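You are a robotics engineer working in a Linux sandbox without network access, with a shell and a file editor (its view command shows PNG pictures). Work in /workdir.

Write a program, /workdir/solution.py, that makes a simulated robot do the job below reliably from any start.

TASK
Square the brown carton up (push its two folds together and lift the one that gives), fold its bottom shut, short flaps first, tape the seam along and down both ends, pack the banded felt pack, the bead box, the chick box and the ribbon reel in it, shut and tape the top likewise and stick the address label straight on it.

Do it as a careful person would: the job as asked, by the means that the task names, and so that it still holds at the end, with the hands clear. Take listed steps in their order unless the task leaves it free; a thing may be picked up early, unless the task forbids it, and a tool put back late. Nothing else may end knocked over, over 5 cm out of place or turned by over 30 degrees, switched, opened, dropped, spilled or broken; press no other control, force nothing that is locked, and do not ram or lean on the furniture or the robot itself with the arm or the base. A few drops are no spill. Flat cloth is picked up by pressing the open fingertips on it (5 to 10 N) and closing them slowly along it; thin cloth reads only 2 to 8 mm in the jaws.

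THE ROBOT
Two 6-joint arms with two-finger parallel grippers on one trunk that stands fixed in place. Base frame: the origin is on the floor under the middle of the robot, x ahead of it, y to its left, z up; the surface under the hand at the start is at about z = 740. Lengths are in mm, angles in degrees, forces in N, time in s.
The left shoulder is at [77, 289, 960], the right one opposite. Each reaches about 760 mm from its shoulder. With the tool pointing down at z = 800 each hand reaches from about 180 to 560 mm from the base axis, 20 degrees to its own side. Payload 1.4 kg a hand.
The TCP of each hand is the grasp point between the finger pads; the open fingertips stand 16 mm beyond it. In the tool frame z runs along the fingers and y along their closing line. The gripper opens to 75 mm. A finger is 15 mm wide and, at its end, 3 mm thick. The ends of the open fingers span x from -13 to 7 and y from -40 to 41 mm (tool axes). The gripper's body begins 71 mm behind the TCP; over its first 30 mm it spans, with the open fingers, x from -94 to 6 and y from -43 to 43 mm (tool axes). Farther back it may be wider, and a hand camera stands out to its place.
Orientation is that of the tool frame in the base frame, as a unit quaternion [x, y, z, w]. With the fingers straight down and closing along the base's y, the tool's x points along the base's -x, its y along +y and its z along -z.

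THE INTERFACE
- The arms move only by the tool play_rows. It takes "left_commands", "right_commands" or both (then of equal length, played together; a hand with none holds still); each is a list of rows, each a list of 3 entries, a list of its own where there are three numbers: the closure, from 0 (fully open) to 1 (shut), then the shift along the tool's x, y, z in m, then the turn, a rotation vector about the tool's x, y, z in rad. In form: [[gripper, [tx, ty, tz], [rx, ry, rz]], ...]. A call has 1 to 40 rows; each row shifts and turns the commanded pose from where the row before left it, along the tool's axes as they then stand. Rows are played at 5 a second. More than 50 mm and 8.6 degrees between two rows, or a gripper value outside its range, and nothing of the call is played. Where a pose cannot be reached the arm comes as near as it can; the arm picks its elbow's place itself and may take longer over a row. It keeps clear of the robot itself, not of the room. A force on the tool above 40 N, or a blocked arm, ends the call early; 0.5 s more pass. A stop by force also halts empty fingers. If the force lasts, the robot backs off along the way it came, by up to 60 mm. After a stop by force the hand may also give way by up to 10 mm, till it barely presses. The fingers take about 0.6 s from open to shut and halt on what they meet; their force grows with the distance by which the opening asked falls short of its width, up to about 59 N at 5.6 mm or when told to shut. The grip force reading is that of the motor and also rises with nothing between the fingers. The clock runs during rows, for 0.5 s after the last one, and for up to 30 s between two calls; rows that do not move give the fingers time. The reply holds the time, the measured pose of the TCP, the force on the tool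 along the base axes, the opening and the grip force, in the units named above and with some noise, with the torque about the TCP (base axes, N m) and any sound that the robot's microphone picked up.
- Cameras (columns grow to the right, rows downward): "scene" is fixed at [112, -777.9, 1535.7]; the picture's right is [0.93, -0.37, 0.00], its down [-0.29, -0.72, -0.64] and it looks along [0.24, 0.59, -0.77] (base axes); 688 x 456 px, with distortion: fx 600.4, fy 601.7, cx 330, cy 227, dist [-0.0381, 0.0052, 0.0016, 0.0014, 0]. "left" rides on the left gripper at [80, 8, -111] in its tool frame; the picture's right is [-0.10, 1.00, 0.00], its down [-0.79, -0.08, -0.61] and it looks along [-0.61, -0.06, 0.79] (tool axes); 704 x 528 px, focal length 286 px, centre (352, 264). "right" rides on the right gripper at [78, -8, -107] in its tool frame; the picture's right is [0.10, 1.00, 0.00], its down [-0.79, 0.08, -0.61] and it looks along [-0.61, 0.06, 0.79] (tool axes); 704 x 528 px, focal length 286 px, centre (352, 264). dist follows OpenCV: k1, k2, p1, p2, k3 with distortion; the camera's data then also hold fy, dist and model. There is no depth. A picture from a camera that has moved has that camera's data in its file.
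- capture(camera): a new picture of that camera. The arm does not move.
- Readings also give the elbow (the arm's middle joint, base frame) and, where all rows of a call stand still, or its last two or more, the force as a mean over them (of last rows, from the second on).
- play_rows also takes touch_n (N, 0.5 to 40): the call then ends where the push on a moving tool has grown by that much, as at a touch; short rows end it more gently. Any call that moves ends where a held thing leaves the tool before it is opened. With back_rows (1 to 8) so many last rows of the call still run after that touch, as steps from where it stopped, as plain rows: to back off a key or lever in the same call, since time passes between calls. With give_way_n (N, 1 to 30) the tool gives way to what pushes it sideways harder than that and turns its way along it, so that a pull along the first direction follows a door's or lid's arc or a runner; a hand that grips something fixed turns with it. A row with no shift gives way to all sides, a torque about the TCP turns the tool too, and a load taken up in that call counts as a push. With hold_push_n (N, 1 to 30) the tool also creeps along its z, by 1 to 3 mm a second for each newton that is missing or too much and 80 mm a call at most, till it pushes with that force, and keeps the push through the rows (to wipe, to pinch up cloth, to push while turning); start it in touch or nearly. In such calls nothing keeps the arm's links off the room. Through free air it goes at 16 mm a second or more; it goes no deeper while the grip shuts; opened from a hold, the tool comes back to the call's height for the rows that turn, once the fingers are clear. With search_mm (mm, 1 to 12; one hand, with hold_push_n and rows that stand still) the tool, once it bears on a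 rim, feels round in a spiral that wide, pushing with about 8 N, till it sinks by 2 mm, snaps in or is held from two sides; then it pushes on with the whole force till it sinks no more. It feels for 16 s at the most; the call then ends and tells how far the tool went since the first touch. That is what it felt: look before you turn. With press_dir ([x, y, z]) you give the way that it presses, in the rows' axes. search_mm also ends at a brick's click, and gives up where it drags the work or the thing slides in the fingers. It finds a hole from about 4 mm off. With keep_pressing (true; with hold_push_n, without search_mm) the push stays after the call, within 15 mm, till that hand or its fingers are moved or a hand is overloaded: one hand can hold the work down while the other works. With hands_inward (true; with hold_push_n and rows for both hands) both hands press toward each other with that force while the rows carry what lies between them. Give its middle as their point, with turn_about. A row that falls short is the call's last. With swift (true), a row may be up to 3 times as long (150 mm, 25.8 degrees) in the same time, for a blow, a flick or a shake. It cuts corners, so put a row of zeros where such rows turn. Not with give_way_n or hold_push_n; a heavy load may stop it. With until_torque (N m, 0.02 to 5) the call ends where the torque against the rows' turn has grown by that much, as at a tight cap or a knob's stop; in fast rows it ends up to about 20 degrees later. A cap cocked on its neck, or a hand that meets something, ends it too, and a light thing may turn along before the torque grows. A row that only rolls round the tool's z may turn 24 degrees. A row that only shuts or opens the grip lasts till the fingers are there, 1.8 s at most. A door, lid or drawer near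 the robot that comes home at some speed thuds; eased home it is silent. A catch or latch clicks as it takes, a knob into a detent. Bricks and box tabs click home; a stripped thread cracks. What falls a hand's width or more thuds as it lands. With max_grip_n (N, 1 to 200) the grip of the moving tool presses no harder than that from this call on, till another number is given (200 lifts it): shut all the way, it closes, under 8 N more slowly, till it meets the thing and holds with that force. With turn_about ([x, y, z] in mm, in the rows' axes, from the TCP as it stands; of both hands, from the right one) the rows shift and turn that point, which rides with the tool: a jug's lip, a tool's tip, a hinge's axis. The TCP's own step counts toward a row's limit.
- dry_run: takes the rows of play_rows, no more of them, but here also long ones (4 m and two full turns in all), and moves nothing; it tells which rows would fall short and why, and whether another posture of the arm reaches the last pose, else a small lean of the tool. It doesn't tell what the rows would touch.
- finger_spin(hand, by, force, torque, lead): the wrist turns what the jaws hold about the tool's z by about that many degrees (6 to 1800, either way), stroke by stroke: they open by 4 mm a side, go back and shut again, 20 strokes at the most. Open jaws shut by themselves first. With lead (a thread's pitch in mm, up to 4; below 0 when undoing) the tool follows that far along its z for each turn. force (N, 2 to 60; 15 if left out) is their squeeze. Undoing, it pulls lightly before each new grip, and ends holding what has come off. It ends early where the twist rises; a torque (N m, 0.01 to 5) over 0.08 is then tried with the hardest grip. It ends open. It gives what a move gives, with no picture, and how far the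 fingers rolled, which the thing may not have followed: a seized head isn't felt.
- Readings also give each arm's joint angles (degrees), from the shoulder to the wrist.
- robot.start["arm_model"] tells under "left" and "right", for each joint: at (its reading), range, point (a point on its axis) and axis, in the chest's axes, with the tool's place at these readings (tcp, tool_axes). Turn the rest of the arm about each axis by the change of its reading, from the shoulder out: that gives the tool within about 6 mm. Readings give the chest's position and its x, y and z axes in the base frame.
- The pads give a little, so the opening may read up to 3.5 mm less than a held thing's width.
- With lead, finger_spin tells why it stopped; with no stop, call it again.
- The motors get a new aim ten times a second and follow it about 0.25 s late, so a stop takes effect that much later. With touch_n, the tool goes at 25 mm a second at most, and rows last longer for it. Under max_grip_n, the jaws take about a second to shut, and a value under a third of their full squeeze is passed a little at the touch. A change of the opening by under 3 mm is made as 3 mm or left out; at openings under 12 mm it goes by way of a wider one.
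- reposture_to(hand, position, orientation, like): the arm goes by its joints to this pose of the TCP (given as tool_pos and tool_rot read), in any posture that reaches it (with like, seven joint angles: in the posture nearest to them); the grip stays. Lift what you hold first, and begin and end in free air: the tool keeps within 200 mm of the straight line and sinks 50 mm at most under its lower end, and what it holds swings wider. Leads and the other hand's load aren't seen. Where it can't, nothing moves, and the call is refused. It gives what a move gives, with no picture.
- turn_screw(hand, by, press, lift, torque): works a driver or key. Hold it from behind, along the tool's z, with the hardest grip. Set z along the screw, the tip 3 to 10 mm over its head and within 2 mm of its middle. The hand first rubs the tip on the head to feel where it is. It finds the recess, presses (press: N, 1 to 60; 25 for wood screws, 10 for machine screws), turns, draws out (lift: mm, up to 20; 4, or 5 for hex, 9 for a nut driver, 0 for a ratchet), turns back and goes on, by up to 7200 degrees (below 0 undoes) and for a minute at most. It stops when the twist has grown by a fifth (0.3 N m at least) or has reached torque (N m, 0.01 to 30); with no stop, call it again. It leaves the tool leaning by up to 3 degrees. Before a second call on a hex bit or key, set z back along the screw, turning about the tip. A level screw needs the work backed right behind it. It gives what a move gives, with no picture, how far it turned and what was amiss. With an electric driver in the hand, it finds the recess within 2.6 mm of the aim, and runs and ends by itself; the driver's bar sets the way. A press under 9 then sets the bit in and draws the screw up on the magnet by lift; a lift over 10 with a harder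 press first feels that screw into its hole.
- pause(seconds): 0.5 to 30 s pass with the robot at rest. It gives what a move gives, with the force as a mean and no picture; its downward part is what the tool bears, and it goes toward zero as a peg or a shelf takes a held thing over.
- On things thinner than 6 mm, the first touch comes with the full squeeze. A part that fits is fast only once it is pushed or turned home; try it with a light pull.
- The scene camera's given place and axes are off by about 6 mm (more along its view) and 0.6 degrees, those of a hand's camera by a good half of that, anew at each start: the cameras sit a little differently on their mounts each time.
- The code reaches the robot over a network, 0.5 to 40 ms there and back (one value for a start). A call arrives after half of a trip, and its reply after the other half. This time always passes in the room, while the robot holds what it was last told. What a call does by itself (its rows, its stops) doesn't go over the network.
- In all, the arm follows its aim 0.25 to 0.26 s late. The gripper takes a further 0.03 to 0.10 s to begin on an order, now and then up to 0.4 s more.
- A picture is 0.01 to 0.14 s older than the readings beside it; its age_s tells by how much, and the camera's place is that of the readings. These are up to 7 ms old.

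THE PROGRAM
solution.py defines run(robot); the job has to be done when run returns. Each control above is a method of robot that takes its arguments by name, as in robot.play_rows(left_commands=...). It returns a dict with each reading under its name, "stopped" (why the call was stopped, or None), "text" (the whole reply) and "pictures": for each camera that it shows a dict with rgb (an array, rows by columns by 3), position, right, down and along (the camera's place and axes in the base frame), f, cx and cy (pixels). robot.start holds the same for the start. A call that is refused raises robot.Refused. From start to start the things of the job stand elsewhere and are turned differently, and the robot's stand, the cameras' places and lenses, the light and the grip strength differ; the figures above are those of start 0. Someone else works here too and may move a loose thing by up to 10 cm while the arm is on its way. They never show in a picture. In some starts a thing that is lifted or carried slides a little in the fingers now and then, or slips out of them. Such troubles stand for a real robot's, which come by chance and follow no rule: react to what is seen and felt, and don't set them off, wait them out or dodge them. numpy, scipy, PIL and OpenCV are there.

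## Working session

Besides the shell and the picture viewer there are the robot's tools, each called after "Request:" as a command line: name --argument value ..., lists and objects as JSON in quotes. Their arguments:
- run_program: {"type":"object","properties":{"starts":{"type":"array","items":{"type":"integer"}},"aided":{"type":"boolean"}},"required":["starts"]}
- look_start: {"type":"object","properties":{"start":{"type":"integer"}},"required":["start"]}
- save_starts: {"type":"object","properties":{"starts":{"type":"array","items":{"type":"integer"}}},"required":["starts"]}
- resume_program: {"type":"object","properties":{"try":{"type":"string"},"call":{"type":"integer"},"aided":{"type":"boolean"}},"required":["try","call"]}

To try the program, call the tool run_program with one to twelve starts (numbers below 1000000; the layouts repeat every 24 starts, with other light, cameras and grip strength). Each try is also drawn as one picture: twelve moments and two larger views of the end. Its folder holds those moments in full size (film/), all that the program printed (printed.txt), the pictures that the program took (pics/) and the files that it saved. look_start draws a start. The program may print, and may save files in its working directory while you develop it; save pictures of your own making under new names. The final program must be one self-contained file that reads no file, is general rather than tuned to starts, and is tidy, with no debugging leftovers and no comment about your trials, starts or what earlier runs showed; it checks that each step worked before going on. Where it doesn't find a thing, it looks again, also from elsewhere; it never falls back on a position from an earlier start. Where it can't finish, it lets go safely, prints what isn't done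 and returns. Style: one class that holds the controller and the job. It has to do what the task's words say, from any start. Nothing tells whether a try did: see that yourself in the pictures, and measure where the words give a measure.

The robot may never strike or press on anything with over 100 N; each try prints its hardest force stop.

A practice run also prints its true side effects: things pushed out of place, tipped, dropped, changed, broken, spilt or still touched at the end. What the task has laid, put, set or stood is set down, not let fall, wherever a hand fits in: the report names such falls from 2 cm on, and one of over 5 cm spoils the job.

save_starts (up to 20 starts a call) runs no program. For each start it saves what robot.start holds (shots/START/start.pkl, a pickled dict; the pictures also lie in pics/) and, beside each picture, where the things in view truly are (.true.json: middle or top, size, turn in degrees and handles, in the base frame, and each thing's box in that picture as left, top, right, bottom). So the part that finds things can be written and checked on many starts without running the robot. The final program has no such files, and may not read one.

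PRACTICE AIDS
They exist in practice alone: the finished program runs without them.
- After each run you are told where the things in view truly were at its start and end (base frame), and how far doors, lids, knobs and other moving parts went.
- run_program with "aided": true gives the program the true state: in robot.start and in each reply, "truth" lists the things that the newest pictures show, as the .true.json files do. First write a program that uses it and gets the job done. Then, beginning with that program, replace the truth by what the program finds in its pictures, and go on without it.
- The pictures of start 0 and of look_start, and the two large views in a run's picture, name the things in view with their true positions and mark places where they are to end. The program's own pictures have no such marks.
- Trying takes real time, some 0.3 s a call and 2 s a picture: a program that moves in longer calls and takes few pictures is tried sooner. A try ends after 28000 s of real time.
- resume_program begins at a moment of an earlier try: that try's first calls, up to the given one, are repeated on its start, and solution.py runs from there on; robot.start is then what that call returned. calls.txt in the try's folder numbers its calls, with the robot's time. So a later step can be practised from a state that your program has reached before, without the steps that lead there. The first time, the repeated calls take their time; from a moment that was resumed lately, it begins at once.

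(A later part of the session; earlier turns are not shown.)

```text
truly, at the start (base frame, mm): brown carton middle [383.0, -105.0, 742.0], turned -90.0 degrees; banded felt pack middle [249.0, 94.0, 753.0], turned 108.0 degrees; brown carton inside top [341.0, -105.0, 818.0], turned -90.0 degrees; bead box middle [350.0, 100.0, 754.0], turned -49.0 degrees; chick box middle [423.0, 76.0, 757.0], turned -90.0 degrees; ribbon reel middle [273.0, 259.0, 752.0], turned -118.0 degrees; address label middle [538.0, 155.0, 815.0], turned -90.0 degrees; brown carton left bottom flap middle [301.0, -70.0, 748.0], turned to 0.0 degrees (shut 90.0, open 0.0); brown carton front bottom flap middle [297.0, -105.0, 742.0], turned to 0.0 degrees (shut 90.0, open 0.0); brown carton left wall middle [383.0, -70.0, 748.0], turned to 2.0 degrees (shut 90.0, open 0.0); brown carton left top flap middle [465.0, -70.0, 748.0], turned to 0.0 degrees (shut 90.0, open 0.0); brown carton back bottom flap middle [297.0, -255.0, 751.0], turned to 0.0 degrees (shut 90.0, open 0.0); label feeder middle [564.0, 155.0, 777.0], turned -90.0 degrees; brown carton front top flap middle [469.0, -105.0, 742.0], turned to 0.0 degrees (shut 90.0, open 0.0); brown carton back wall middle [383.0, -255.0, 751.0], turned to 178.0 degrees (shut 90.0, open 0.0); brown carton right bottom flap middle [301.0, -290.0, 744.0], turned to -0.0 degrees (shut 90.0, open 0.0)
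truly, at the end (base frame, mm): brown carton middle [404.0, -163.0, 790.0], turned 141.0 degrees; address label middle [436.0, -125.0, 840.0], turned -128.0 degrees; red tape gun middle [411.0, -528.0, 769.0], turned 4.0 degrees; brown carton front top flap middle [428.0, -133.0, 838.0], turned to 90.2 degrees (shut 90.0, open 0.0); brown carton left top flap middle [509.0, -149.0, 834.0], turned to 89.9 degrees (shut 90.0, open 0.0); brown carton left wall middle [539.0, -173.0, 790.0], turned to 89.1 degrees (shut 90.0, open 0.0); brown carton right top flap middle [395.0, -56.0, 834.0], turned to 89.9 degrees (shut 90.0, open 0.0); brown carton back top flap middle [475.0, -72.0, 838.0], turned to 90.1 degrees (shut 90.0, open 0.0); label feeder middle [564.0, 155.0, 777.0], turned -90.0 degrees
truly, parts that move: brown carton left bottom flap turns from 90 (shut) to 0 (open) degrees: 0 at the start, 0 to 145.5 on the way, 89.7 at the end; brown carton front bottom flap turns from 90 (shut) to 0 (open) degrees: 0 at the start, -3.1 to 90.3 on the way, 89.9 at the end; brown carton left wall turns from 90 (shut) to 0 (open) degrees: 2 at the start, 2 to 135 on the way, 89.1 at the end; brown carton left top flap turns from 90 (shut) to 0 (open) degrees: 0 at the start, -10.7 to 140.9 on the way, 89.9 at the end; brown carton back bottom flap turns from 90 (shut) to 0 (open) degrees: 0 at the start, -18.5 to 90.3 on the way, 89.9 at the end; brown carton front top flap turns from 90 (shut) to 0 (open) degrees: 0 at the start, -0.3 to 90.3 on the way, 90.2 at the end; brown carton back wall turns from 90 (shut) to 0 (open) degrees: 178 at the start, 45 to 178 on the way, 90.9 at the end; brown carton right bottom flap turns from 90 (shut) to 0 (open) degrees: -0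 at the start, -0 to 145.4 on the way, 89.7 at the end

start 65: the program ran to its end; ended at 1089 s after 564 calls; force stops 0; side effects: none; picture: runs/115_start65/film.png
truly, at the start (base frame, mm): banded felt pack middle [432.0, 65.0, 753.0], turned 89.0 degrees; brown carton inside top [511.0, -180.0, 818.0], turned -141.0 degrees; bead box middle [324.0, 1.0, 754.0], turned -38.0 degrees; chick box middle [607.0, 26.0, 757.0], turned 177.0 degrees; ribbon reel middle [384.0, 195.0, 752.0], turned 126.0 degrees; address label middle [590.0, 160.0, 815.0], turned -64.0 degrees; brown carton back bottom flap middle [367.0, -241.0, 751.0], turned to 0.0 degrees (shut 90.0, open 0.0); brown carton right bottom flap middle [342.0, -266.0, 744.0], turned to -0.0 degrees (shut 90.0, open 0.0); brown carton back wall middle [422.0, -307.0, 751.0], turned to 178.0 degrees (shut 90.0, open 0.0); brown carton right wall middle [394.0, -330.0, 744.0], turned to 2.0 degrees (shut 90.0, open 0.0); brown carton front bottom flap middle [483.0, -146.0, 742.0], turned to 0.0 degrees (shut 90.0, open 0.0); brown carton left bottom flap middle [513.0, -127.0, 748.0], turned to 0.0 degrees (shut 90.0, open 0.0); brown carton back top flap middle [476.0, -374.0, 751.0], turned to 0.0 degrees (shut 90.0, open 0.0); brown carton left wall middle [565.0, -190.0, 748.0], turned to 2.0 degrees (shut 90.0, open 0.0); brown carton right top flap middle [447.0, -394.0, 744.0], turned to -0.0 degrees (shut 90.0, open 0.0); brown carton front top flap middle [592.0, -280.0, 742.0], turned to 0.0 degrees (shut 90.0, open 0.0)
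truly, at the end (base frame, mm): brown carton middle [379.0, -159.0, 790.0], turned 139.0 degrees; address label middle [403.0, -121.0, 840.0], turned -132.0 degrees; brown carton front top flap middle [404.0, -130.0, 838.0], turned to 90.2 degrees (shut 90.0, open 0.0); brown carton left top flap middle [483.0, -149.0, 834.0], turned to 89.9 degrees (shut 90.0, open 0.0); red tape gun middle [500.0, -597.0, 769.0], turned 28.0 degrees; brown carton left wall middle [512.0, -173.0, 790.0], turned to 88.5 degrees (shut 90.0, open 0.0); brown carton back top flap middle [452.0, -69.0, 838.0], turned to 90.2 degrees (shut 90.0, open 0.0); brown carton right top flap middle [373.0, -50.0, 832.0], turned to 92.6 degrees (shut 90.0, open 0.0)
truly, parts that move: brown carton back bottom flap turns from 90 (shut) to 0 (open) degrees: 0 at the start, -16.1 to 90.3 on the way, 90 at the end; brown carton right bottom flap turns from 90 (shut) to 0 (open) degrees: -0 at the start, -0 to 149.6 on the way, 89.7 at the end; brown carton back wall turns from 90 (shut) to 0 (open) degrees: 178 at the start, 45 to 178 on the way, 91.5 at the end; brown carton right wall turns from 90 (shut) to 0 (open) degrees: 2 at the start, 2 to 135 on the way, 88.5 at the end; brown carton front bottom flap turns from 90 (shut) to 0 (open) degrees: 0 at the start, -2 to 90.3 on the way, 90 at the end; brown carton left bottom flap turns from 90 (shut) to 0 (open) degrees: 0 at the start, 0 to 145.4 on the way, 89.7 at the end; brown carton back top flap turns from 90 (shut) to 0 (open) degrees: 0 at the start, 0 to 90.4 on the way, 90.2 at the end; brown carton left wall turns from 90 (shut) to 0 (open) degrees: 2 at the start, 2 to 135 on the way, 88.5 at the end

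start 66: the program ran to its end; ended at 525 s after 267 calls; force stops 0; side effects: none; picture: runs/115_start66/film.png
truly, at the start (base frame, mm): brown carton middle [377.0, -207.0, 742.0], turned -84.0 degrees; banded felt pack middle [361.0, 54.0, 753.0], turned -86.0 degrees; brown carton inside top [335.0, -211.0, 818.0], turned -84.0 degrees; bead box middle [220.0, 243.0, 754.0], turned 93.0 degrees; chick box middle [263.0, 48.0, 757.0], turned 44.0 degrees; ribbon reel middle [311.0, 202.0, 752.0], turned 116.0 degrees; address label middle [516.0, 98.0, 815.0], turned -104.0 degrees; brown carton left wall middle [373.0, -172.0, 748.0], turned to 2.0 degrees (shut 90.0, open 0.0); brown carton left bottom flap middle [291.0, -180.0, 748.0], turned to 0.0 degrees (shut 90.0, open 0.0); brown carton front bottom flap middle [291.0, -216.0, 742.0], turned to 0.0 degrees (shut 90.0, open 0.0); brown carton left top flap middle [455.0, -164.0, 748.0], turned to 0.0 degrees (shut 90.0, open 0.0); brown carton front top flap middle [462.0, -199.0, 742.0], turned to 0.0 degrees (shut 90.0, open 0.0); brown carton back wall middle [391.0, -356.0, 751.0], turned to 178.0 degrees (shut 90.0, open 0.0); brown carton back bottom flap middle [305.0, -365.0, 751.0], turned to 0.0 degrees (shut 90.0, open 0.0); label feeder middle [541.0, 91.0, 777.0], turned -104.0 degrees; brown carton back top flap middle [477.0, -348.0, 751.0], turned to 0.0 degrees (shut 90.0, open 0.0)
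truly, at the end (base frame, mm): brown carton middle [231.0, -9.0, 864.0], turned -59.0 degrees; banded felt pack middle [457.0, 237.0, 753.0], turned 30.0 degrees; brown carton inside top [296.0, 31.0, 906.0], turned -59.0 degrees; chick box middle [206.0, 132.0, 757.0], turned 31.0 degrees; ribbon reel middle [311.0, 202.0, 752.0], turned 116.0 degrees; address label middle [516.0, 98.0, 815.0], turned -104.0 degrees; brown carton back bottom flap middle [337.0, 56.0, 936.0], turned to 51.0 degrees (shut 90.0, open 0.0); brown carton front bottom flap middle [254.0, 5.0, 939.0], turned to 44.8 degrees (shut 90.0, open 0.0); brown carton left bottom flap middle [258.0, 94.0, 909.0], turned to 88.6 degrees (shut 90.0, open 0.0); brown carton right bottom flap middle [335.0, -32.0, 910.0], turned to 87.0 degrees (shut 90.0, open 0.0); brown carton left wall middle [238.0, 126.0, 864.0], turned to 90.0 degrees (shut 90.0, open 0.0); brown carton right wall middle [355.0, -64.0, 864.0], turned to 90.0 degrees (shut 90.0, open 0.0); brown carton back wall middle [362.0, 71.0, 864.0], turned to 90.0 degrees (shut 90.0, open 0.0); brown carton left top flap middle [238.0, 126.0, 782.0], turned to 0.4 degrees (shut 90.0, open 0.0); brown carton right top flap middle [355.0, -65.0, 782.0], turned to -0.1 degrees (shut 90.0, open 0.0); brown carton front top flap middle [230.0, -10.0, 778.0], turned to -0.9 degrees (shut 90.0, open 0.0)
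truly, parts that move: brown carton left wall turns from 90 (shut) to 0 (open) degrees: 2 at the start, 2 to 135 on the way, 90 at the end; brown carton left bottom flap turns from 90 (shut) to 0 (open) degrees: 0 at the start, 0 to 146.5 on the way, 88.6 at the end; brown carton front bottom flap turns from 90 (shut) to 0 (open) degrees: 0 at the start, -2.9 to 77.5 on the way, 44.8 at the end; brown carton left top flap turns from 90 (shut) to 0 (open) degrees: 0 at the start, 0 to 0.4 on the way, 0.4 at the end; brown carton front top flap turns from 90 (shut) to 0 (open) degrees: 0 at the start, -0.9 to 3 on the way, -0.9 at the end; brown carton back wall turns from 90 (shut) to 0 (open) degrees: 178 at the start, 45 to 178 on the way, 90 at the end; brown carton back bottom flap turns from 90 (shut) to 0 (open) degrees: 0 at the start, -18.1 to 87.6 on the way, 51 at the end; brown carton back top flap turns from 90 (shut) to 0 (open) degrees: 0 at the start, -0.2 to 5.4 on the way, 1.3 at the end
```

```bash
cd /workdir; ./rs.sh 115 18
```

```text
--- start15: 633 1179.0 == step 21 take the hands away cpu 0
 38  56.2 survey flat 0.97; gun 0.98; feeder 0.74; ribbon 0.92; felt 0.98; bead 0.78; chick 0.82;
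pack the chick box: the fingers missed the chick box.
383 710.9 inside chick box False
632 1175.8 label true [-4 -32 50] yaw -93 [840.0, 841.0] True
--- start51: 264 575.6 == step 9 stand it top up cpu 3
 38  58.4 survey flat 0.99; gun 0.98; feeder 0.82; ribbon 0.93; felt 0.97; bead 0.74; chick 0.88;
pack the felt pack: the fingers missed the felt pack.
282 609.9 inside felt pack False
pack the felt pack: the felt pack can't be found as it should be.
330 687.5 inside felt pack False
pack the felt pack: the felt pack can't be found as it should be.
378 765.6 inside felt pack False
pack the felt pack: the felt pack can't be found as it should be.
426 842.2 inside felt pack False
pack the felt pack: the felt pack can't be found as it should be.
FAIL Stuck('5 attempts to pack the felt pack have failed') [('achieve', 2237)]
--- start55: 541 1043.1 == step 21 take the hands away cpu 0
 38  57.2 survey flat 0.92; gun 0.93; feeder 0.72; ribbon 0.85; felt 0.93; bead 0.82; chick 0.77;
540 1039.9 label true [-0 -27 50] yaw -90 [840.0, 841.0] True
--- start56: 550 1033.7 == step 19 put the tape gun back cpu 1
 38  57.3 survey flat 0.98; gun 0.98; feeder 0.83; ribbon 0.96; felt 0.98; bead 0.93; chick 0.77;
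  !! 436 stopped in row 2 (right hand): the held thing left the tool
  !! 437 stopped in row 1 (left hand): the held thing left the tool
579 1109.6 label true [-47 278 25] yaw -85 [815.0, 816.0] True
stick the label on: the label doesn't show on the carton.
587 1113.5 label true [-47 278 25] yaw -85 [815.0, 816.0] True
616 1189.5 label true [-44 279 25] yaw -85 [815.0, 815.0] True
stick the label on: the label doesn't show on the carton.
624 1193.4 label true [-44 279 25] yaw -85 [815.0, 815.0] True
653 1269.4 label true [-44 279 25] yaw -85 [815.0, 815.0] True
stick the label on: the label doesn't show on the carton.
661 1273.2 label true [-44 279 25] yaw -85 [815.0, 815.0] True
690 1348.5 label true [-44 279 25] yaw -85 [815.0, 815.0] True
stick the label on: the label doesn't show on the carton.
698 1352.4 label true [-44 279 25] yaw -85 [815.0, 815.0] True
727 1427.5 label true [-44 279 25] yaw -85 [815.0, 815.0] True
stick the label on: the label doesn't show on the carton.
FAIL Stuck('5 attempts to stick the label on have failed') [('achieve', 2237)]
--- start57: 597 1180.6 == step 21 take the hands away cpu 0
 38  57.7 survey flat 0.98; gun 0.95; feeder 0.64; ribbon 0.94; felt 0.96; bead 0.88; chick 0.67;
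tape the bottom: the tape gun has slid in the fingers.
  !! 316 stopped in row 7 (right hand): the held thing left the tool
pack the bead box: the bead box has slipped out of the fingers.
328 669.6 inside bead box False
  !! 359 stopped in row 4 (left hand): the held thing left the tool
pack the chick box: the chick box has slipped out of the fingers.
370 745.1 inside chick box False
596 1177.4 label true [2 -26 50] yaw -88 [840.0, 840.0] True
--- start58:  38  59.0 == step 1 turn the tape gun to the hand 
 38  59.0 survey flat 0.98; gun 0.95; feeder 0.68; ribbon 0.96; felt 0.98; bead 0.56; chick 0.86;
  !! 151 stopped in row 15 (right hand): the arm was blocked (hand on something outside)
square the carton up: an arm was stopped at its work.
  !! 152  {'stops so far': 1}
  !! 153  {'stops so far': 1}
  !! 154  {'stops so far': 1}
  !! 157  {'stops so far': 1}
  !! 160  {'stops so far': 1}
  !! 161  {'stops so far': 1}
  !! 163  {'stops so far': 1}
  !! 165  {'stops so far': 1}
  !! 167  {'stops so far': 1}
  !! 169  {'stops so far': 1}
  !! 171  {'stops so far': 1}
  !! 173  {'stops so far': 1}
  !! 175  {'stops so far': 1}
  !! 177  {'stops so far': 1}
  !! 179  {'stops so far': 1}
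--- start59: 609 1208.2 == step 21 take the hands away cpu 0
 38  56.9 survey flat 0.95; gun 0.97; feeder 0.76; ribbon 0.92; felt 0.97; bead 0.89; chick 0.74;
pack the felt pack: the carton isn't where it was.
319 667.2 inside felt pack False
  !! 384 stopped in row 9 (right hand): the held thing left the tool
pack the chick box: the chick box has slipped out of the fingers.
398 792.0 inside chick box False
608 1204.9 label true [1 -30 50] yaw -90 [840.0, 840.0] True
--- start60: 655 1274.6 == step 21 take the hands away cpu 0
 38  57.5 survey flat 0.98; gun 0.96; feeder 0.72; ribbon 0.95; felt 0.97; bead 0.88; chick 0.89;
  !! 189 stopped in row 8 (right hand): the held thing left the tool
tape the bottom: the gun has slipped out of the fingers.
tape the bottom: the tape didn't take on the end wall.
  !! 314  {'left hand out of reach, approached as far as the arm can': 'row 22 (row 22: joint 6 at its end (1 is at the shoulder); short by 7.0 mm and 5.0 degrees)'}
lay the carton down: an arm was stopped on its way.
654 1271.3 label true [2 -27 50] yaw -91 [839.0, 840.0] True
--- start61: 540 1041.2 == step 21 take the hands away cpu 0
 38  57.8 survey flat 0.99; gun 0.97; feeder 0.74; ribbon 0.94; felt 0.97; bead 0.82; chick 0.77;
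539 1038.1 label true [2 -27 50] yaw -89 [840.0, 840.0] True
--- start62: 588 1128.0 == step 21 take the hands away cpu 0
 38  56.9 survey flat 0.96; gun 0.97; feeder 0.69; ribbon 0.97; felt 0.98; bead 0.59; chick 0.82;
move the felt pack out of the way: the fingers missed the felt pack.
pack the ribbon reel: the fingers missed the ribbon reel.
390 741.7 inside ribbon reel False
587 1124.9 label true [-3 -24 50] yaw -89 [840.0, 841.0] True
--- start65: 564 1088.9 == step 21 take the hands away cpu 0
 38  57.1 survey flat 0.99; gun 0.96; feeder 0.73; ribbon 0.92; felt 0.98; bead 0.82; chick 0.74;
563 1085.9 label true [-5 -32 50] yaw -91 [840.0, 840.0] True
--- start66: 144 315.3 == step 6 fold the bottom's long flaps c
 38  57.8 survey flat 0.97; gun 0.97; feeder 0.74; ribbon 0.90; felt 0.98; bead 0.84; chick 0.93;
tape the bottom: the tape gun ran off the seam.
      4 tape the bottom: the hands find no way along the seam.
FAIL Stuck('5 attempts to tape the bottom have failed') [('achieve', 2237)]
```

```bash
cd /workdir; sed -n '/step 5/,$p' runs/115_start66/log.txt | cut -c1-170 | head -40; python3 tp.py 115 66 150 200 | cut -c1-130
```

```text
123 273.8 == step 5 crease the bottom's short flaps cpu 5
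126 280.4    fit carton 2 x1 0.95 [415 -101 1 -1 90 90 -3 0 1 -0 6 1] d [0 0 1]
144 315.3    fit carton 2 x1 0.94 [412 -102 1 0 90 90 43 47 0 -2 6 0] d [-3 -1 1]
144 315.3 BOX [410 -105 864] az136  bbf:39 fbf:45 lbf:89 rbf:86 rw:89
144 315.3 == step 6 fold the bottom's long flaps cpu 4
147 324.1    fit gun 1 x1 0.98 [532 -571 24] d [1 1 -0]
154 330.6 gun iou 0.977 area 43988 43935 shift [-1.1 0.4] true [-3 -3 -1]
156 334.4    fit carton 1 x1 0.85 [412 -102 -0 -2 90 90 38 46 0 -2 6 0] d [-1 0 -0]
164 352.4 gun iou 0.941 area 43988 43986 shift [-2.0 1.6] true [-2 2 0]
  !! 180  {'heard': 'snap'}
Trouble while trying to tape the bottom: the tape gun ran off the seam.
191 403.2    fit carton 2 x1 0.16 [414 -81 12 0 90 90 90 90 0 -2 6 0] d [2 21 12]
191 403.2    fit carton 2 x11 0.85 [295 29 -15 -1 90 90 90 90 1 -2 6 0] d [-117 131 -15]
191 403.2    fit carton 2 x1 0.02 [408 -117 -5 -6 90 90 53 9 0 -2 6 0] d [-4 -15 -5]
191 403.2    fit carton 2 x11 0.98 [294 31 -15 0 90 90 52 47 -0 -2 6 0] d [-118 133 -15]
191 403.2 BOX [297 31 864] az122  bbf:51 btf:1 fbf:45 lbf:89 rbf:87 rw:90
194 415.9    fit gun 1 x1 0.98 [530 -592 24] d [0 -0 -0]
201 422.7 gun iou 0.981 area 44350 44075 shift [-2.0 -0.2] true [-3 -3 -2]
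Trouble while trying to tape the bottom: the hands find no way along the seam.
210 436.0    fit carton 2 x1 0.94 [294 32 0 -0 90 90 52 46 0 -2 6 -1] d [-1 1 0]
210 436.0 BOX [296 31 864] az122  bbf:51 fbf:45 lbf:89 rbf:87 rw:90
213 445.0    fit gun 1 x1 0.97 [530 -594 24] d [-1 -2 -1]
220 451.6 gun iou 0.980 area 43703 43551 shift [-1.2 -0.2] true [-5 -4 -2]
Trouble while trying to tape the bottom: the hands find no way along the seam.
229 465.3    fit carton 2 x1 0.95 [295 32 -0 -0 90 90 52 46 -0 -2 6 -1] d [2 0 -0]
229 465.3 BOX [296 31 864] az122  bbf:51 fbf:45 lbf:89 rbf:87 rw:90
232 474.3    fit gun 1 x1 0.98 [529 -595 23] d [-2 -3 -1]
239 481.2 gun iou 0.978 area 44751 44632 shift [-1.4 0.2] true [-8 -5 -2]
Trouble while trying to tape the bottom: the hands find no way along the seam.
248 494.5    fit carton 2 x1 0.94 [295 31 0 -0 90 90 52 46 -0 -2 6 -1] d [-1 -0 0]
248 494.5 BOX [296 31 864] az122  bbf:51 fbf:45 lbf:89 rbf:87 rw:90
251 503.7    fit gun 1 x1 0.98 [529 -597 23] d [-2 -5 -1]
258 510.2 gun iou 0.979 area 43234 43303 shift [-0.9 0.5] true [-8 -7 -2]
Trouble while trying to tape the bottom: the hands find no way along the seam.
267 525.3    fit carton 2 x1 0.95 [294 31 -0 -1 90 90 51 46 0 -2 6 0] d [-1 -1 -0]
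267 525.3 BOX [296 31 864] az122  bbf:51 fbf:45 lbf:89 rbf:87 rw:90
FAIL Stuck('5 attempts to tape the bottom have failed') [('achieve', 2237)]Traceback (most recent call last):
  File "/workdir/tp.py", line 10, in <module>
    p,R=g.pose('right',None,g.gun_in_hand[0]); G=B.T@R@g.gun_in_hand[1]
                            ~~~~~~~~~~~~~^^^
TypeError: 'NoneType' object is not subscriptable
```

View /workdir/runs/115_start66/film.png

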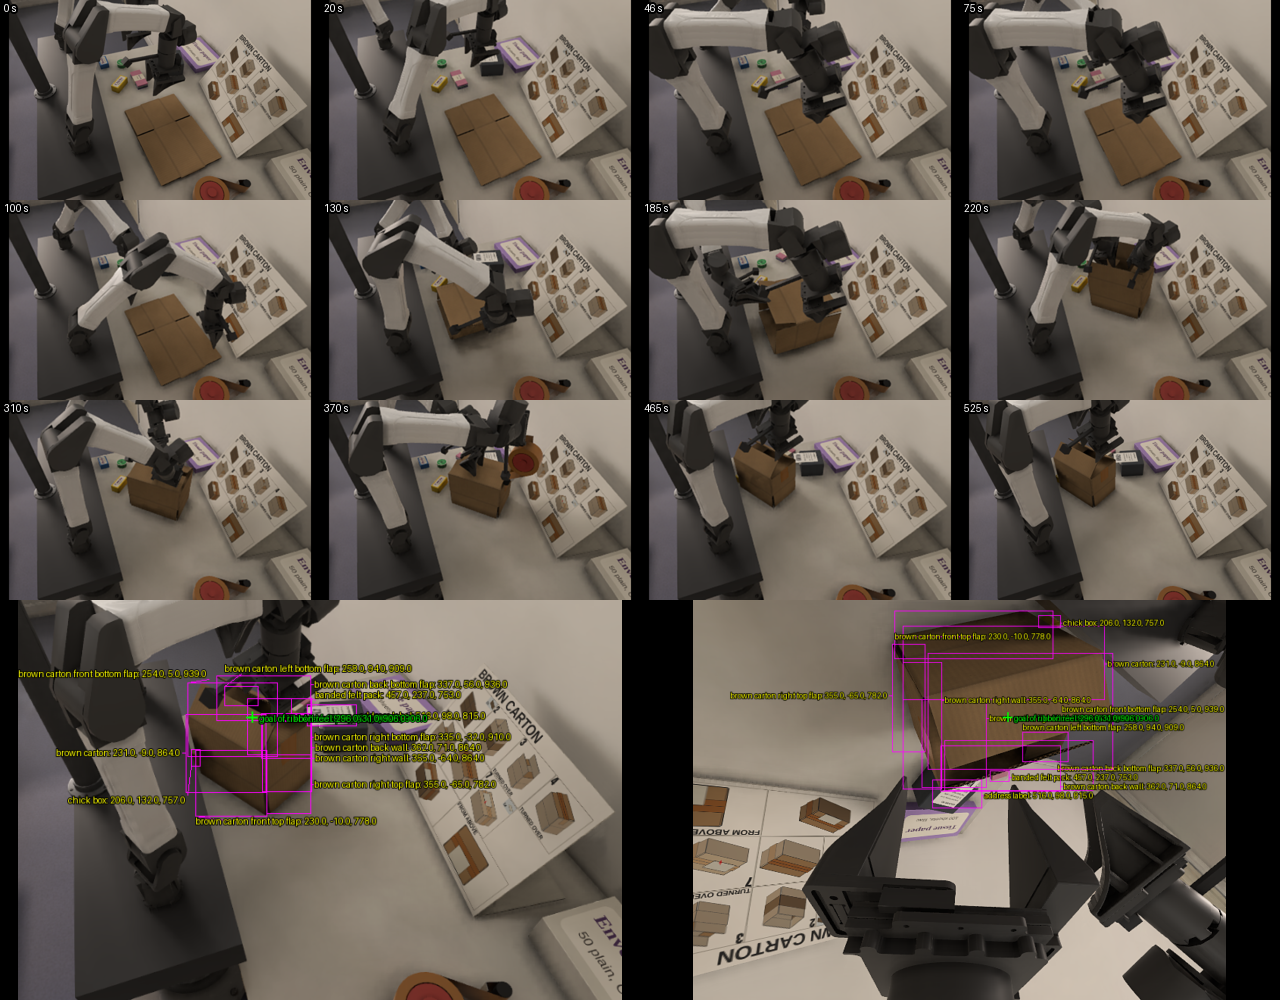

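```bash
cd /workdir; python3 tp.py 115 66 157 186 | cut -c1-130; cat src/50_turn.py src/20_carton.py
```

```text
157 336 roller [-401 262 -35] tau-84 lean-87 F [2 3 4] m23 L [-2 1 106] [-1 -0 -1] w21.8  
158 338 roller [-401 262 -35] tau-84 lean-87 F [2 3 4] m23 L [1 9 74] [0 -1 -5] w21.8  
159 340 roller [-401 262 -35] tau-84 lean-87 F [2 3 4] m23 L [5 11 57] [1 -2 -9] w21.8  
160 342 roller [-401 262 -35] tau-84 lean-87 F [2 3 4] m23 L [6 9 49] [-0 -2 -15] w21.8  
161 350 roller [-148 7 -8] tau-2 lean1 F [-1 0 5] m42 L [6 9 48] [0 -3 -15] w21.8  
162 351 roller [-143 5 -9] tau-2 lean1 F [-1 1 6] m43 L [6 9 48] [0 -3 -15] w21.8  
163 352 roller [-135 -1 -5] tau-2 lean0 F [-1 2 6] m44 L [6 9 48] [0 -3 -15] w21.8  
164 352 roller [-135 -1 -5] tau-2 lean0 F [-1 2 6] m44 L [6 9 48] [0 -3 -15] w21.8  
165 354 roller [-119 1 -3] tau-1 lean1 F [2 1 5] m42 L [7 9 48] [0 -3 -15] w21.8  
166 356 roller [-117 1 -3] tau-2 lean1 F [4 1 5] m40 L [7 9 48] [0 -3 -15] w21.8 rip 
167 357 roller [-115 -0 -4] tau-2 lean0 F [5 1 6] m39 L [7 9 48] [0 -3 -15] w21.8  
168 358 roller [-116 1 8] tau-3 lean1 F [5 2 7] m39 L [7 9 48] [0 -3 -15] w21.8 rip 
169 360 roller [-117 -0 28] tau-3 lean0 F [4 3 8] m40 L [7 9 48] [0 -3 -15] w21.8 rip 
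170 361 roller [-117 -1 44] tau-3 lean0 F [4 3 8] m40 L [7 9 48] [0 -3 -14] w21.8  
171 363 roller [-113 -2 53] tau-2 lean-0 F [1 2 6] m43 L [7 9 48] [0 -3 -15] w21.8  
172 364 roller [-116 -0 59] tau-2 lean0 F [-0 2 6] m44 L [7 9 48] [0 -3 -15] w21.8  
173 365 roller [-116 3 59] tau-2 lean1 F [-0 2 7] m45 L [7 9 48] [0 -3 -15] w21.8  
174 366 roller [-114 0 67] tau-4 lean0 F [1 0 5] m46 L [7 9 48] [0 -3 -14] w21.8  
175 367 roller [-114 -2 66] tau-4 lean-0 F [1 1 5] m46 L [7 9 48] [0 -3 -15] w21.8  
176 368 roller [-113 -1 61] tau-4 lean0 F [2 1 5] m46 L [7 9 47] [0 -3 -14] w21.8  
177 370 roller [-110 6 49] tau-4 lean2 F [4 2 3] m46 L [7 8 47] [0 -3 -14] w21.8  
178 372 roller [-108 5 48] tau-6 lean1 F [5 0 -2] m46 L [7 8 47] [0 -3 -14] w21.8  
179 373 roller [-105 2 47] tau-7 lean1 F [7 0 -3] m46 L [7 8 47] [0 -3 -14] w21.8  
180 376 roller [14 63 -5] tau14 lean14 F [-1 -0 5] m46 L [54 8 107] [1 -0 1] w21.8 snap 
181 380 roller [14 63 -5] tau14 lean14 F [-0 -0 5] m46 L [389 -330 169] [-0 1 -0] w21.8  
182 382 roller [64 79 -14] tau8 lean16 F [-1 0 6] m51 L [390 -329 168] [0 1 -0] w21.8  
183 383 roller [64 79 -14] tau8 lean16 F [-1 0 6] m51 L [389 -330 169] [0 0 -0] w21.8  
184 385 roller [66 115 83] tau11 lean21 F [-2 1 7] m50 L [389 -330 169] [0 0 -0] w21.8  
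185 393 roller [-420 275 -40] tau-88 lean-89 F [1 1 3] m25 L [389 -330 169] [0 0 0] w21.8  
186 395 roller [-421 275 -97] tau-88 lean-89 F [0 0 0] m25 L [389 -330 169] [0 0 0] w21.8  

    # ------------------------------------------------------------------ turning the carton

    def flight(self, start, goal, roll, ends, size):
        """Poses (share of the way, centre, axes) in which the carton goes clear of the table, rolling about its x."""
        (centre, axes), (end_centre, end_axes) = start, goal
        swing = Rotation.from_matrix(end_axes @ (axes @ turn(X, roll)).T).as_rotvec()
        path = [(share, centre + (end_centre - centre) * share,
                 Rotation.from_rotvec(swing * share).as_matrix() @ axes @ turn(X, roll * share))
                for share in np.linspace(0, 1, 3 + int(abs(roll) / 18))]
        lifts = [TABLE + 20 - lowest_point(whole_carton(box, ends, size)) for _, *box in path]
        return [(share, c + Z * lift, a) for lift, (share, c, a) in zip(lifts, path)]

    def plan_stand(self, hand, start, goal, ends, size, bend=28.0):
        """A way on which one hand takes the lying carton by its upper near flap and stands it up.

        The hand comes from above, so the jaws first bend the flap up; the carton follows as it is lifted.
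        """
        centre, axes = start
        hinge = vec(0, CARD / 2 - size[1], -HALF_HEIGHT)
        tilted = axes @ turn(X, -bend)
        taken = centre + axes @ hinge - tilted @ hinge, tilted
        slant, side, along = combinations(range(-72, 73, 6), (1, -1), (-30, -15, 0, 15, 30))
        fingers = times(cos(slant), Z) + times(sin(slant), X)
        grip = frame(fingers, times(side, np.cross(Y, fingers)))
        point = hinge - (FLAP - 12) * Z + times(along, X)
        steps = ([(taken[0] + rise * Z, tilted, back, start) for rise, back in ((-18, 60), (-16, -12), (6, -12))]
                 + [(c, a, 0, (c, a)) for _, c, a in self.flight(taken, goal, bend - 90, ends, size)]
                 + [(goal[0] - 3 * Z, goal[1], 0, goal), (*goal, 50, goal)])
        knots = [dict(place=c + apply(a, point - back * fingers), axes=a @ grip, dislike=np.abs(along) / 60,
                      blocks=self.surroundings("carton") + tube(box, hinge, ends, size)) for c, a, back, box in steps]
        return self.plan(hand, knots, 0 * Z, 64, PARKED, rigid=True)

    def take_flap(self, hand):
        self.hold(hand, "flap")
        if not 0.8 < self.jaws(hand, 0) < 8:
            raise Trouble("the fingers missed the flap")

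    def stand_up(self, goal, ends, size):
        """Stand the lying carton up; its poses go with the size, which tells whether it lies lengthwise or crosswise."""
        twist = turn(Z, -90 * (size is CROSSWISE))
        ways = self.approach("carton", lambda: self.best_hand(
            lambda hand: self.plan_stand(hand, (self.box[0], self.box[1] @ twist), goal, ends, size)))
        (hand, way), = ways.items()
        last = len(way["q"]) - 1
        self.follow(ways, [1, 2])
        self.take_flap(hand)
        self.expect(upright(goal[0], goal[1] @ twist.T), OPEN, self.bends[1:5])
        self.follow(ways, range(3, last), mm=12, deg=4)
        self.let_go(hand, 30)
        self.follow(ways, [last], mm=12)
        self.locate("carton")

    def plan_squeeze(self, start, path, spot, squeeze):
        """Ways on which the fingertips hold the tall carton by its long walls while it goes through some poses.

        The poses are crosswise, each with the weight that a hand bears. The fingers hold only with their ends, so they
        have to point nearly straight at the walls.
        """
        steps = ([(*start, 0, gap, force) for gap, force in ((18, 0), (3, 0), (0, squeeze))] + [(*pose, 0, squeeze) for pose in path]
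                 + [(*path[-1], gap, 0) for gap in (3, 28)])
        knots = {hand: [] for hand in SIDE}
        for centre, axes, weight, gap, force in steps:
            blocks = self.surroundings("carton") + [whole_carton((centre, axes), (FLAP, 40), CROSSWISE + 40 * Y)]
            for hand in SIDE:
                out = -SIDE[hand] * axes[:, 0]
                knot = press_knot(centre + out * (CROSSWISE[0] + gap) + axes @ spot, out, force, blocks,
                                  ATTITUDES[ATTITUDES[:, :, 2] @ out < -cos(36)])
                knots[hand].append({**knot, "force": knot["force"] + weight * Z, "dislike": 8 * knot["dislike"]})
        return self.plan_both("squeeze the carton", {hand: dict(knots=knots[hand], point=TIP, opening=0, touching=True) for hand in SIDE})

    def lay_down(self):
        """Both hands lift the carton left of its middle, so that it turns by its own weight, and set it on its right end."""
        self.bring(self.work, WORK_AZIMUTH + 2)
        start = crosswise(self.box)

        def planner(azimuth):
            goal = lying(start[0][:2] + 40 * X[:2], azimuth, CROSSWISE)
            path = [(*pose, 0.5) for _, *pose in self.flight(start, goal, -90, (FLAP, 2), CROSSWISE)]
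            return goal, self.plan_squeeze(start, path + [(goal[0] - 2 * Z, goal[1], 0)], vec(0, -55, -5), 8)

        goal, ways = first_way(planner, (80, 70, 90, 60))
        self.approach("carton", lambda: ways)
        self.expect((goal[0], goal[1] @ turn(Z, 90)), SHUT, OPEN)
        self.follow(ways, range(1, len(ways["left"]["q"])), mm=8, deg=3.5)
        self.locate("carton")

    # ------------------------------------------------------------------ sliding the standing carton

    def plan_shift(self, hand, poses):
        """A way on which one hand takes the carton by a flap that stands up, and slides it; a function gives its poses."""
        folds = dict(zip(FLAPS, self.bends[1:5]))
        slant, side = combinations(range(-60, 61, 6), (1, -1))
        knots = []
        for share, back in [(0, 65), (0, 0), (0.33, 0), (0.67, 0), (1, 0), (1, 65)]:
            box, places, tools = poses(share), [], []
            for name in (name for name in FLAPS if folds[name] < 30):
                point, normal = on_flap(box, name, folds[name], FLAP - 14, off=0)
                fingers = times(cos(slant), unit(crease(box, name)[0] - point)) + times(sin(slant), np.cross(Z, crease(box, name)[1]))
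                places.append(point - back * fingers)
                tools.append(frame(fingers, times(side, np.cross(normal, fingers))))
            knots.append(dict(place=np.vstack(places), axes=np.vstack(tools), dislike=np.tile(np.abs(slant) / 40, len(tools)),
                              blocks=self.surroundings("carton") + open_carton(box, folds)))
        return self.plan(hand, knots, 0 * Z, 40, PARKED, rigid=True)

    def shift(self, place, swing):
        """Slide the carton to a place and turn it: by a flap if one stands up, else by its walls or on its top."""
        centre, axes = self.box

        def poses(share, height=0.0):
            return centre + share * vec(*place - centre[:2], 0) + height * Z, turn(Z, share * swing) @ axes

        if min(self.bends[1:5]) < 30:
            ways = self.approach("carton", lambda: self.best_hand(lambda hand: self.plan_shift(hand, poses)))
            hand, = ways
            self.settle(hand, ways[hand]["q"][1])
            self.take_flap(hand)
            self.follow(ways, [2, 3, 4], mm=10)
            self.let_go(hand, 40)
            self.follow(ways, [5], mm=15)
        elif min(self.bends[5:]) < 30:
            path = [(*crosswise(poses(share)), 0) for share in (0.33, 0.67, 1)]
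            ways = first_way(lambda along: self.plan_squeeze(crosswise(self.box), path, vec(0, along, -10), 5), (-30, 0, -60, 30))
            self.follow(self.approach("carton", lambda: ways), range(1, 8))
        else:
            self.follow(self.approach("carton", lambda: self.plan_drag(
                lambda share: poses(share, HALF_HEIGHT + CARD / 2), TOP_ARMS, 11, 75)), range(1, 8))
        self.expect(poses(1), self.bends[1:5], self.bends[5:], self.bends[0])
        self.locate("carton")

    def bring(self, place, azimuth):
        """Bring the carton toward a place unless it is near enough; where the hands found no way it has to be nearer."""
        for _ in range(3):
            centre, axes = self.box
            swing = (azimuth - arctan(axes[1, 0], axes[0, 0]) + 90) % 180 - 90
            if max(np.linalg.norm(place - centre[:2]) / 28, abs(swing) / 10) > (0.4 if self.cramped else 1):
                with suppress(NoWay):
                    first_way(lambda share: self.shift(centre[:2] + share * (place - centre[:2]), share * swing), (1, 0.5))


TIP = vec(-0.5, 0, 16)
ATTITUDES = attitudes()
OUTSIDE = vec(HALF_LENGTH + CARD, HALF_WIDTH + CARD, HALF_HEIGHT)
GAUGE_LEAN = 24.0
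GAUGE = {hand: fold / sin(GAUGE_LEAN) - 6 for hand, fold in (("left", 4.0), ("right", 9.2))}
GAUGE_TIP = {hand: vec(-3, -SIDE[hand] * (GAUGE[hand] / 2 + 3), 16) for hand in SIDE}
CROSSWISE = OUTSIDE[[1, 0, 2]]
OPEN, SHUT = (0, 0, 0, 0), (90, 90, 90, 90)

# Where the arms work best: on the flat carton, on its bottom, on its top, and as they pack it.
FLAT_PLACE, SLIDE = vec(400, -130, -90), 65.0
WORK, TOP_WORK, WORK_AZIMUTH, PACKING = vec(425, -100), vec(445, -100), 141.0, vec(410, -265, 170)
LAG = vec(11, -9)  # by so much a carton that hangs from its flap trails the hand
TOP_ARMS = [vec(x, y, 0) for x, y in ((90, 22), (90, -22))]
DRAG_ARMS = [vec(x, y, 0) for x, y in ((160, 0), (155, 95), (155, -95), (85, 100), (85, -100))]
FLAPS = {"right": (0, 1), "left": (0, -1), "far": (1, 1), "near": (1, -1)}


def upright(centre, axes):
    """The pose of a standing carton, with z up and x along its seam to the right."""
    return centre, frame(Z, axes[:, 0] * np.sign(axes[:, 0] @ (X - Y)))


def crosswise(box):
    """The same pose, with x across the seam."""
    return box[0], box[1] @ turn(Z, -90)


def crease(box, name):
    """The middle of an upper flap's crease, the way out of its wall and its half length."""
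    (centre, axes), (axis, sign) = box, FLAPS[name]
    out = sign * axes[:, axis]
    return (centre + out * (OUTSIDE[axis] - CARD / 2) + Z * (SHORT_CREASE, HALF_HEIGHT)[axis], out,
            (HALF_WIDTH, HALF_LENGTH)[axis])


def on_flap(box, name, deg, radius, along=0.0, off=CARD / 2):
    """A point on the outside of an upper flap that is folded in by an angle, and the flap's normal."""
    middle, out, _ = crease(box, name)
    normal = cos(deg) * out + sin(deg) * Z
    return middle + radius * (cos(deg) * Z - sin(deg) * out) + off * normal + along * np.cross(Z, out), normal


def open_carton(box, folds):
    """Blocks for the walls of a standing carton and for those upper flaps whose angles are given."""
    blocks = []
    for name in FLAPS:
        middle, out, half = crease(box, name)
        blocks.append((vec(*middle[:2], (middle[2] + TABLE) / 2), frame(Z, out), vec(CARD / 2, half, (middle[2] - TABLE) / 2)))
        if name in folds:
            point, normal = on_flap(box, name, folds[name], FLAP / 2, off=0)
            blocks.append((point, frame(unit(point - middle), normal), vec(CARD / 2, half, FLAP / 2)))
    return blocks


def whole_carton(box, ends, size=OUTSIDE):
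    """One block round a carton whose flaps stand out by so much at its two ends."""
    (centre, axes), (below, above) = box, ends
    return centre + axes[:, 2] * (above - below) / 2, axes, size + Z * (above + below) / 2


def tube(box, hinge, ends, size):
    """Blocks for a carton whose flaps stand out at its ends, without the flap at the hinge."""
    (centre, axes), out = box, -(HALF_HEIGHT + FLAP / 2) * Z
    flaps = [(out + side * (size[0] - CARD / 2) * X, vec(CARD / 2, size[1], FLAP / 2)) for side in (1, -1)]
    flaps += [(out - hinge[1] * Y, vec(size[0], CARD / 2, FLAP / 2))]
    return [(centre + axes @ middle, axes, half) for middle, half in flaps] + [whole_carton(box, (0, ends[1]), size)]


def lowest_point(block):
    return block[0][2] - np.abs(block[1][2]) @ block[2]


def press_knot(point, normal, force, blocks, axes=ATTITUDES):
    """A knot at which the shut fingertips push on a face; they hold best with their ends or narrow sides."""
    local = apply(np.swapaxes(axes, -1, -2), normal)
    dislike = (1 + local[..., 2]) / 2 + 4 * np.maximum(np.abs(local[..., 1]) - 0.3, 0)
    return dict(place=point + times(np.abs(local) @ vec(7.5, 3, 0), normal), axes=axes, force=-force * normal,
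                blocks=blocks, dislike=np.where(local[..., 2] > 0.15, np.inf, dislike))


def hook_knot(box, name, deg, radius, force, blocks, opening, along=0.0, rise=0.0):
    """A knot at which the jaws straddle a flap's edge and the outer finger's pad pushes the flap."""
    point, normal = on_flap(box, name, deg, radius, along)
    out = crease(box, name)[1]
    tilt, lean, swivel, side = combinations(range(-40, 51, 8), range(-60, 61, 10), (-20, -10, 0, 10, 20), (1, -1))
    across = np.cross(Z, out)
    fingers = times(cos(lean), -times(cos(tilt), Z) - times(sin(tilt), out)) + times(sin(lean), across)
    axes = frame(fingers, times(side, across)) @ turn(Z, swivel)
    inward = axes[:, :, 1] * -np.sign(axes[:, :, 1] @ out)[:, None]
    local = apply(np.swapaxes(axes, 1, 2), normal)
    place = point + rise * Z + inward * opening / 2 + times(7.5 * np.abs(local[:, 0]), normal)
    slant = tilt + max(deg, 0)
    dislike = (swivel / 20) ** 2 + (lean / 60) ** 2 + (np.maximum(slant - 100, 0) / 25) ** 2
    return dict(place=place, axes=axes, force=-force * normal, blocks=blocks,
                dislike=np.where((slant >= 0) & (slant < 145), dislike, np.inf))


def fold_knot(box, name, deg, radius, force, rub, blocks):
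    """A knot at which the shut fingertips push a flap from above, and by a share of that toward its crease."""
    axes = ATTITUDES[ATTITUDES[:, 2, 2] < -cos(55)]
    knot = press_knot(*on_flap(box, name, deg, radius), force, blocks, axes)
    inward = sin(deg) * crease(box, name)[1] - cos(deg) * Z
    return {**knot, "force": knot["force"] + rub * force * cos(deg) * inward, "dislike": 5 * (1 + axes[:, 2, 2])}


def pinch_knot(box, name, inward, depth, force, blocks):
    """A knot at which the jaws straddle an end wall and its folded flap, off the middle, where the hand has room."""
    middle, out, _ = crease(box, name)
    tilts = (0,) if depth >= 0 else (-16, -8, 0, 8, 16)
    tilt, lean, side, along = combinations(tilts, (-16, -8, 0, 8, 16), (1, -1), (5, 15, 25, 35))
    across = times(side, np.cross(Z, out))
    fingers = times(sin(lean), across) + times(sin(tilt), out) - times(cos(lean) * cos(tilt), Z)
    return dict(place=middle - inward * out - depth * Z + times(along, across), force=-force * Z, blocks=blocks,
                axes=frame(fingers, across), dislike=(np.abs(lean) + np.abs(tilt)) / 20)


def standing(place, azimuth, height):
    """The pose of a carton that stands with its z down and its x to the right at this azimuth."""
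    along = -heading(azimuth)
    return vec(*place, TABLE + height), np.column_stack([along, np.cross(-Z, along), -Z])


def lying(place, azimuth, size=OUTSIDE):
    """The pose of a carton on its side, with its z away from the robot."""
    along = -heading(azimuth)
    return vec(*place, TABLE + size[1]), np.column_stack([along, -Z, np.cross(Z, along)])
```

```bash
cd /workdir; ls runs/115_start66/film runs/115_start66/v1[4-6]*; cat vw.py; python3 - <<'E'
import pickle,cv2,glob,numpy as np
f=[x for x in sorted(glob.glob('/workdir/runs/115_start66/film/*')) ]
print(f)
for c in (156,164):
    d=pickle.load(open('/workdir/runs/115_start66/v%03d.pkl'%c,'rb'))
    print(c,[(t['name'][13:],t.get('now')) for t in d['truth'] if 'now' in t])
E
```

```text
runs/115_start66/v143.pkl
runs/115_start66/v144.pkl
runs/115_start66/v147.pkl
runs/115_start66/v152.pkl
runs/115_start66/v154.pkl
runs/115_start66/v156.pkl
runs/115_start66/v164.pkl

runs/115_start66/film:
00_0s.png
01_20s.png
02_46s.png
03_75s.png
04_100s.png
05_130s.png
06_185s.png
07_220s.png
08_310s.png
09_370s.png
10_465s.png
11_525s.png
"vw.py RUN START call call ... : sheet of views with the present models drawn"
import sys; sys.path.insert(0,'/workdir')
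from per import *
d=glob.glob('/workdir/runs/%03d_start%s'%(int(sys.argv[1]),sys.argv[2]))[0]; I=[]
for c in sys.argv[3:]:
    c,*names=c.split(':'); c=int(c)
    D=pickle.load(open(d+'/v%03d.pkl'%c,'rb')); k=min(int(os.path.basename(f)[:-3]) for f in glob.glob(d+'/state/*.pk') if int(os.path.basename(f)[:-3])>=c+bool(names)*2 or f==max(glob.glob(d+'/state/*.pk'),key=lambda f:int(os.path.basename(f)[:-3])))
    g=Dev(None,None,at=1); g.__dict__.update(pickle.load(open(d+'/state/%d.pk'%k,'rb'))); v=View(D['hand'],D['q'],D['pic'],g.white[D['hand']])
    M={n.replace('_',' '):g.model(n.replace('_',' ')) for n in names}; im=draw(g,v,M,{n:(m['guess'],) for n,m in M.items()}); cv2.putText(im,str(c),(5,25),0,.8,(0,255,255),2); I.append(im)
sheet(I,min(len(I),3),scale=1 if len(I)<3 else .75)
['/workdir/runs/115_start66/film/00_0s.png', '/workdir/runs/115_start66/film/01_20s.png', '/workdir/runs/115_start66/film/02_46s.png', '/workdir/runs/115_start66/film/03_75s.png', '/workdir/runs/115_start66/film/04_100s.png', '/workdir/runs/115_start66/film/05_130s.png', '/workdir/runs/115_start66/film/06_185s.png', '/workdir/runs/115_start66/film/07_220s.png', '/workdir/runs/115_start66/film/08_310s.png', '/workdir/runs/115_start66/film/09_370s.png', '/workdir/runs/115_start66/film/10_465s.png', '/workdir/runs/115_start66/film/11_525s.png']
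156 [('back bottom flap', 38.9), ('front bottom flap', 45.0), ('left bottom flap', 88.8), ('right bottom flap', 86.5), ('back wall', 90.6), ('left wall', 89.4), ('right wall', 89.4), ('back top flap', -0.1), ('front top flap', 2.1), ('left top flap', -0.0)]
164 [('front bottom flap', 72.0), ('back bottom flap', 86.7), ('left bottom flap', 89.5), ('right bottom flap', 89.5), ('back wall', 89.8), ('left wall', 90.2), ('right wall', 90.2), ('front top flap', -0.6), ('left top flap', -0.0), ('back top flap', 5.3)]
```

```bash
cd /workdir; python3 - <<'E'
import pickle,cv2,numpy as np
a=cv2.imread('/workdir/runs/115_start66/film/09_370s.png'); print(a.shape)
a=cv2.resize(a[60:330,230:560],None,fx=2,fy=2,interpolation=cv2.INTER_CUBIC)
I=[a[:528]]+[pickle.load(open('/workdir/runs/115_start66/v%03d.pkl'%c,'rb'))['pic']['rgb'][...,::-1] for c in (156,164)]
im=np.hstack(I); im=np.clip((im/255.)**0.7*255,0,255).astype('uint8'); cv2.imwrite('v/o.png',cv2.resize(im,None,fx=.8,fy=.8))
E
```

```text
(400, 640, 3)
```

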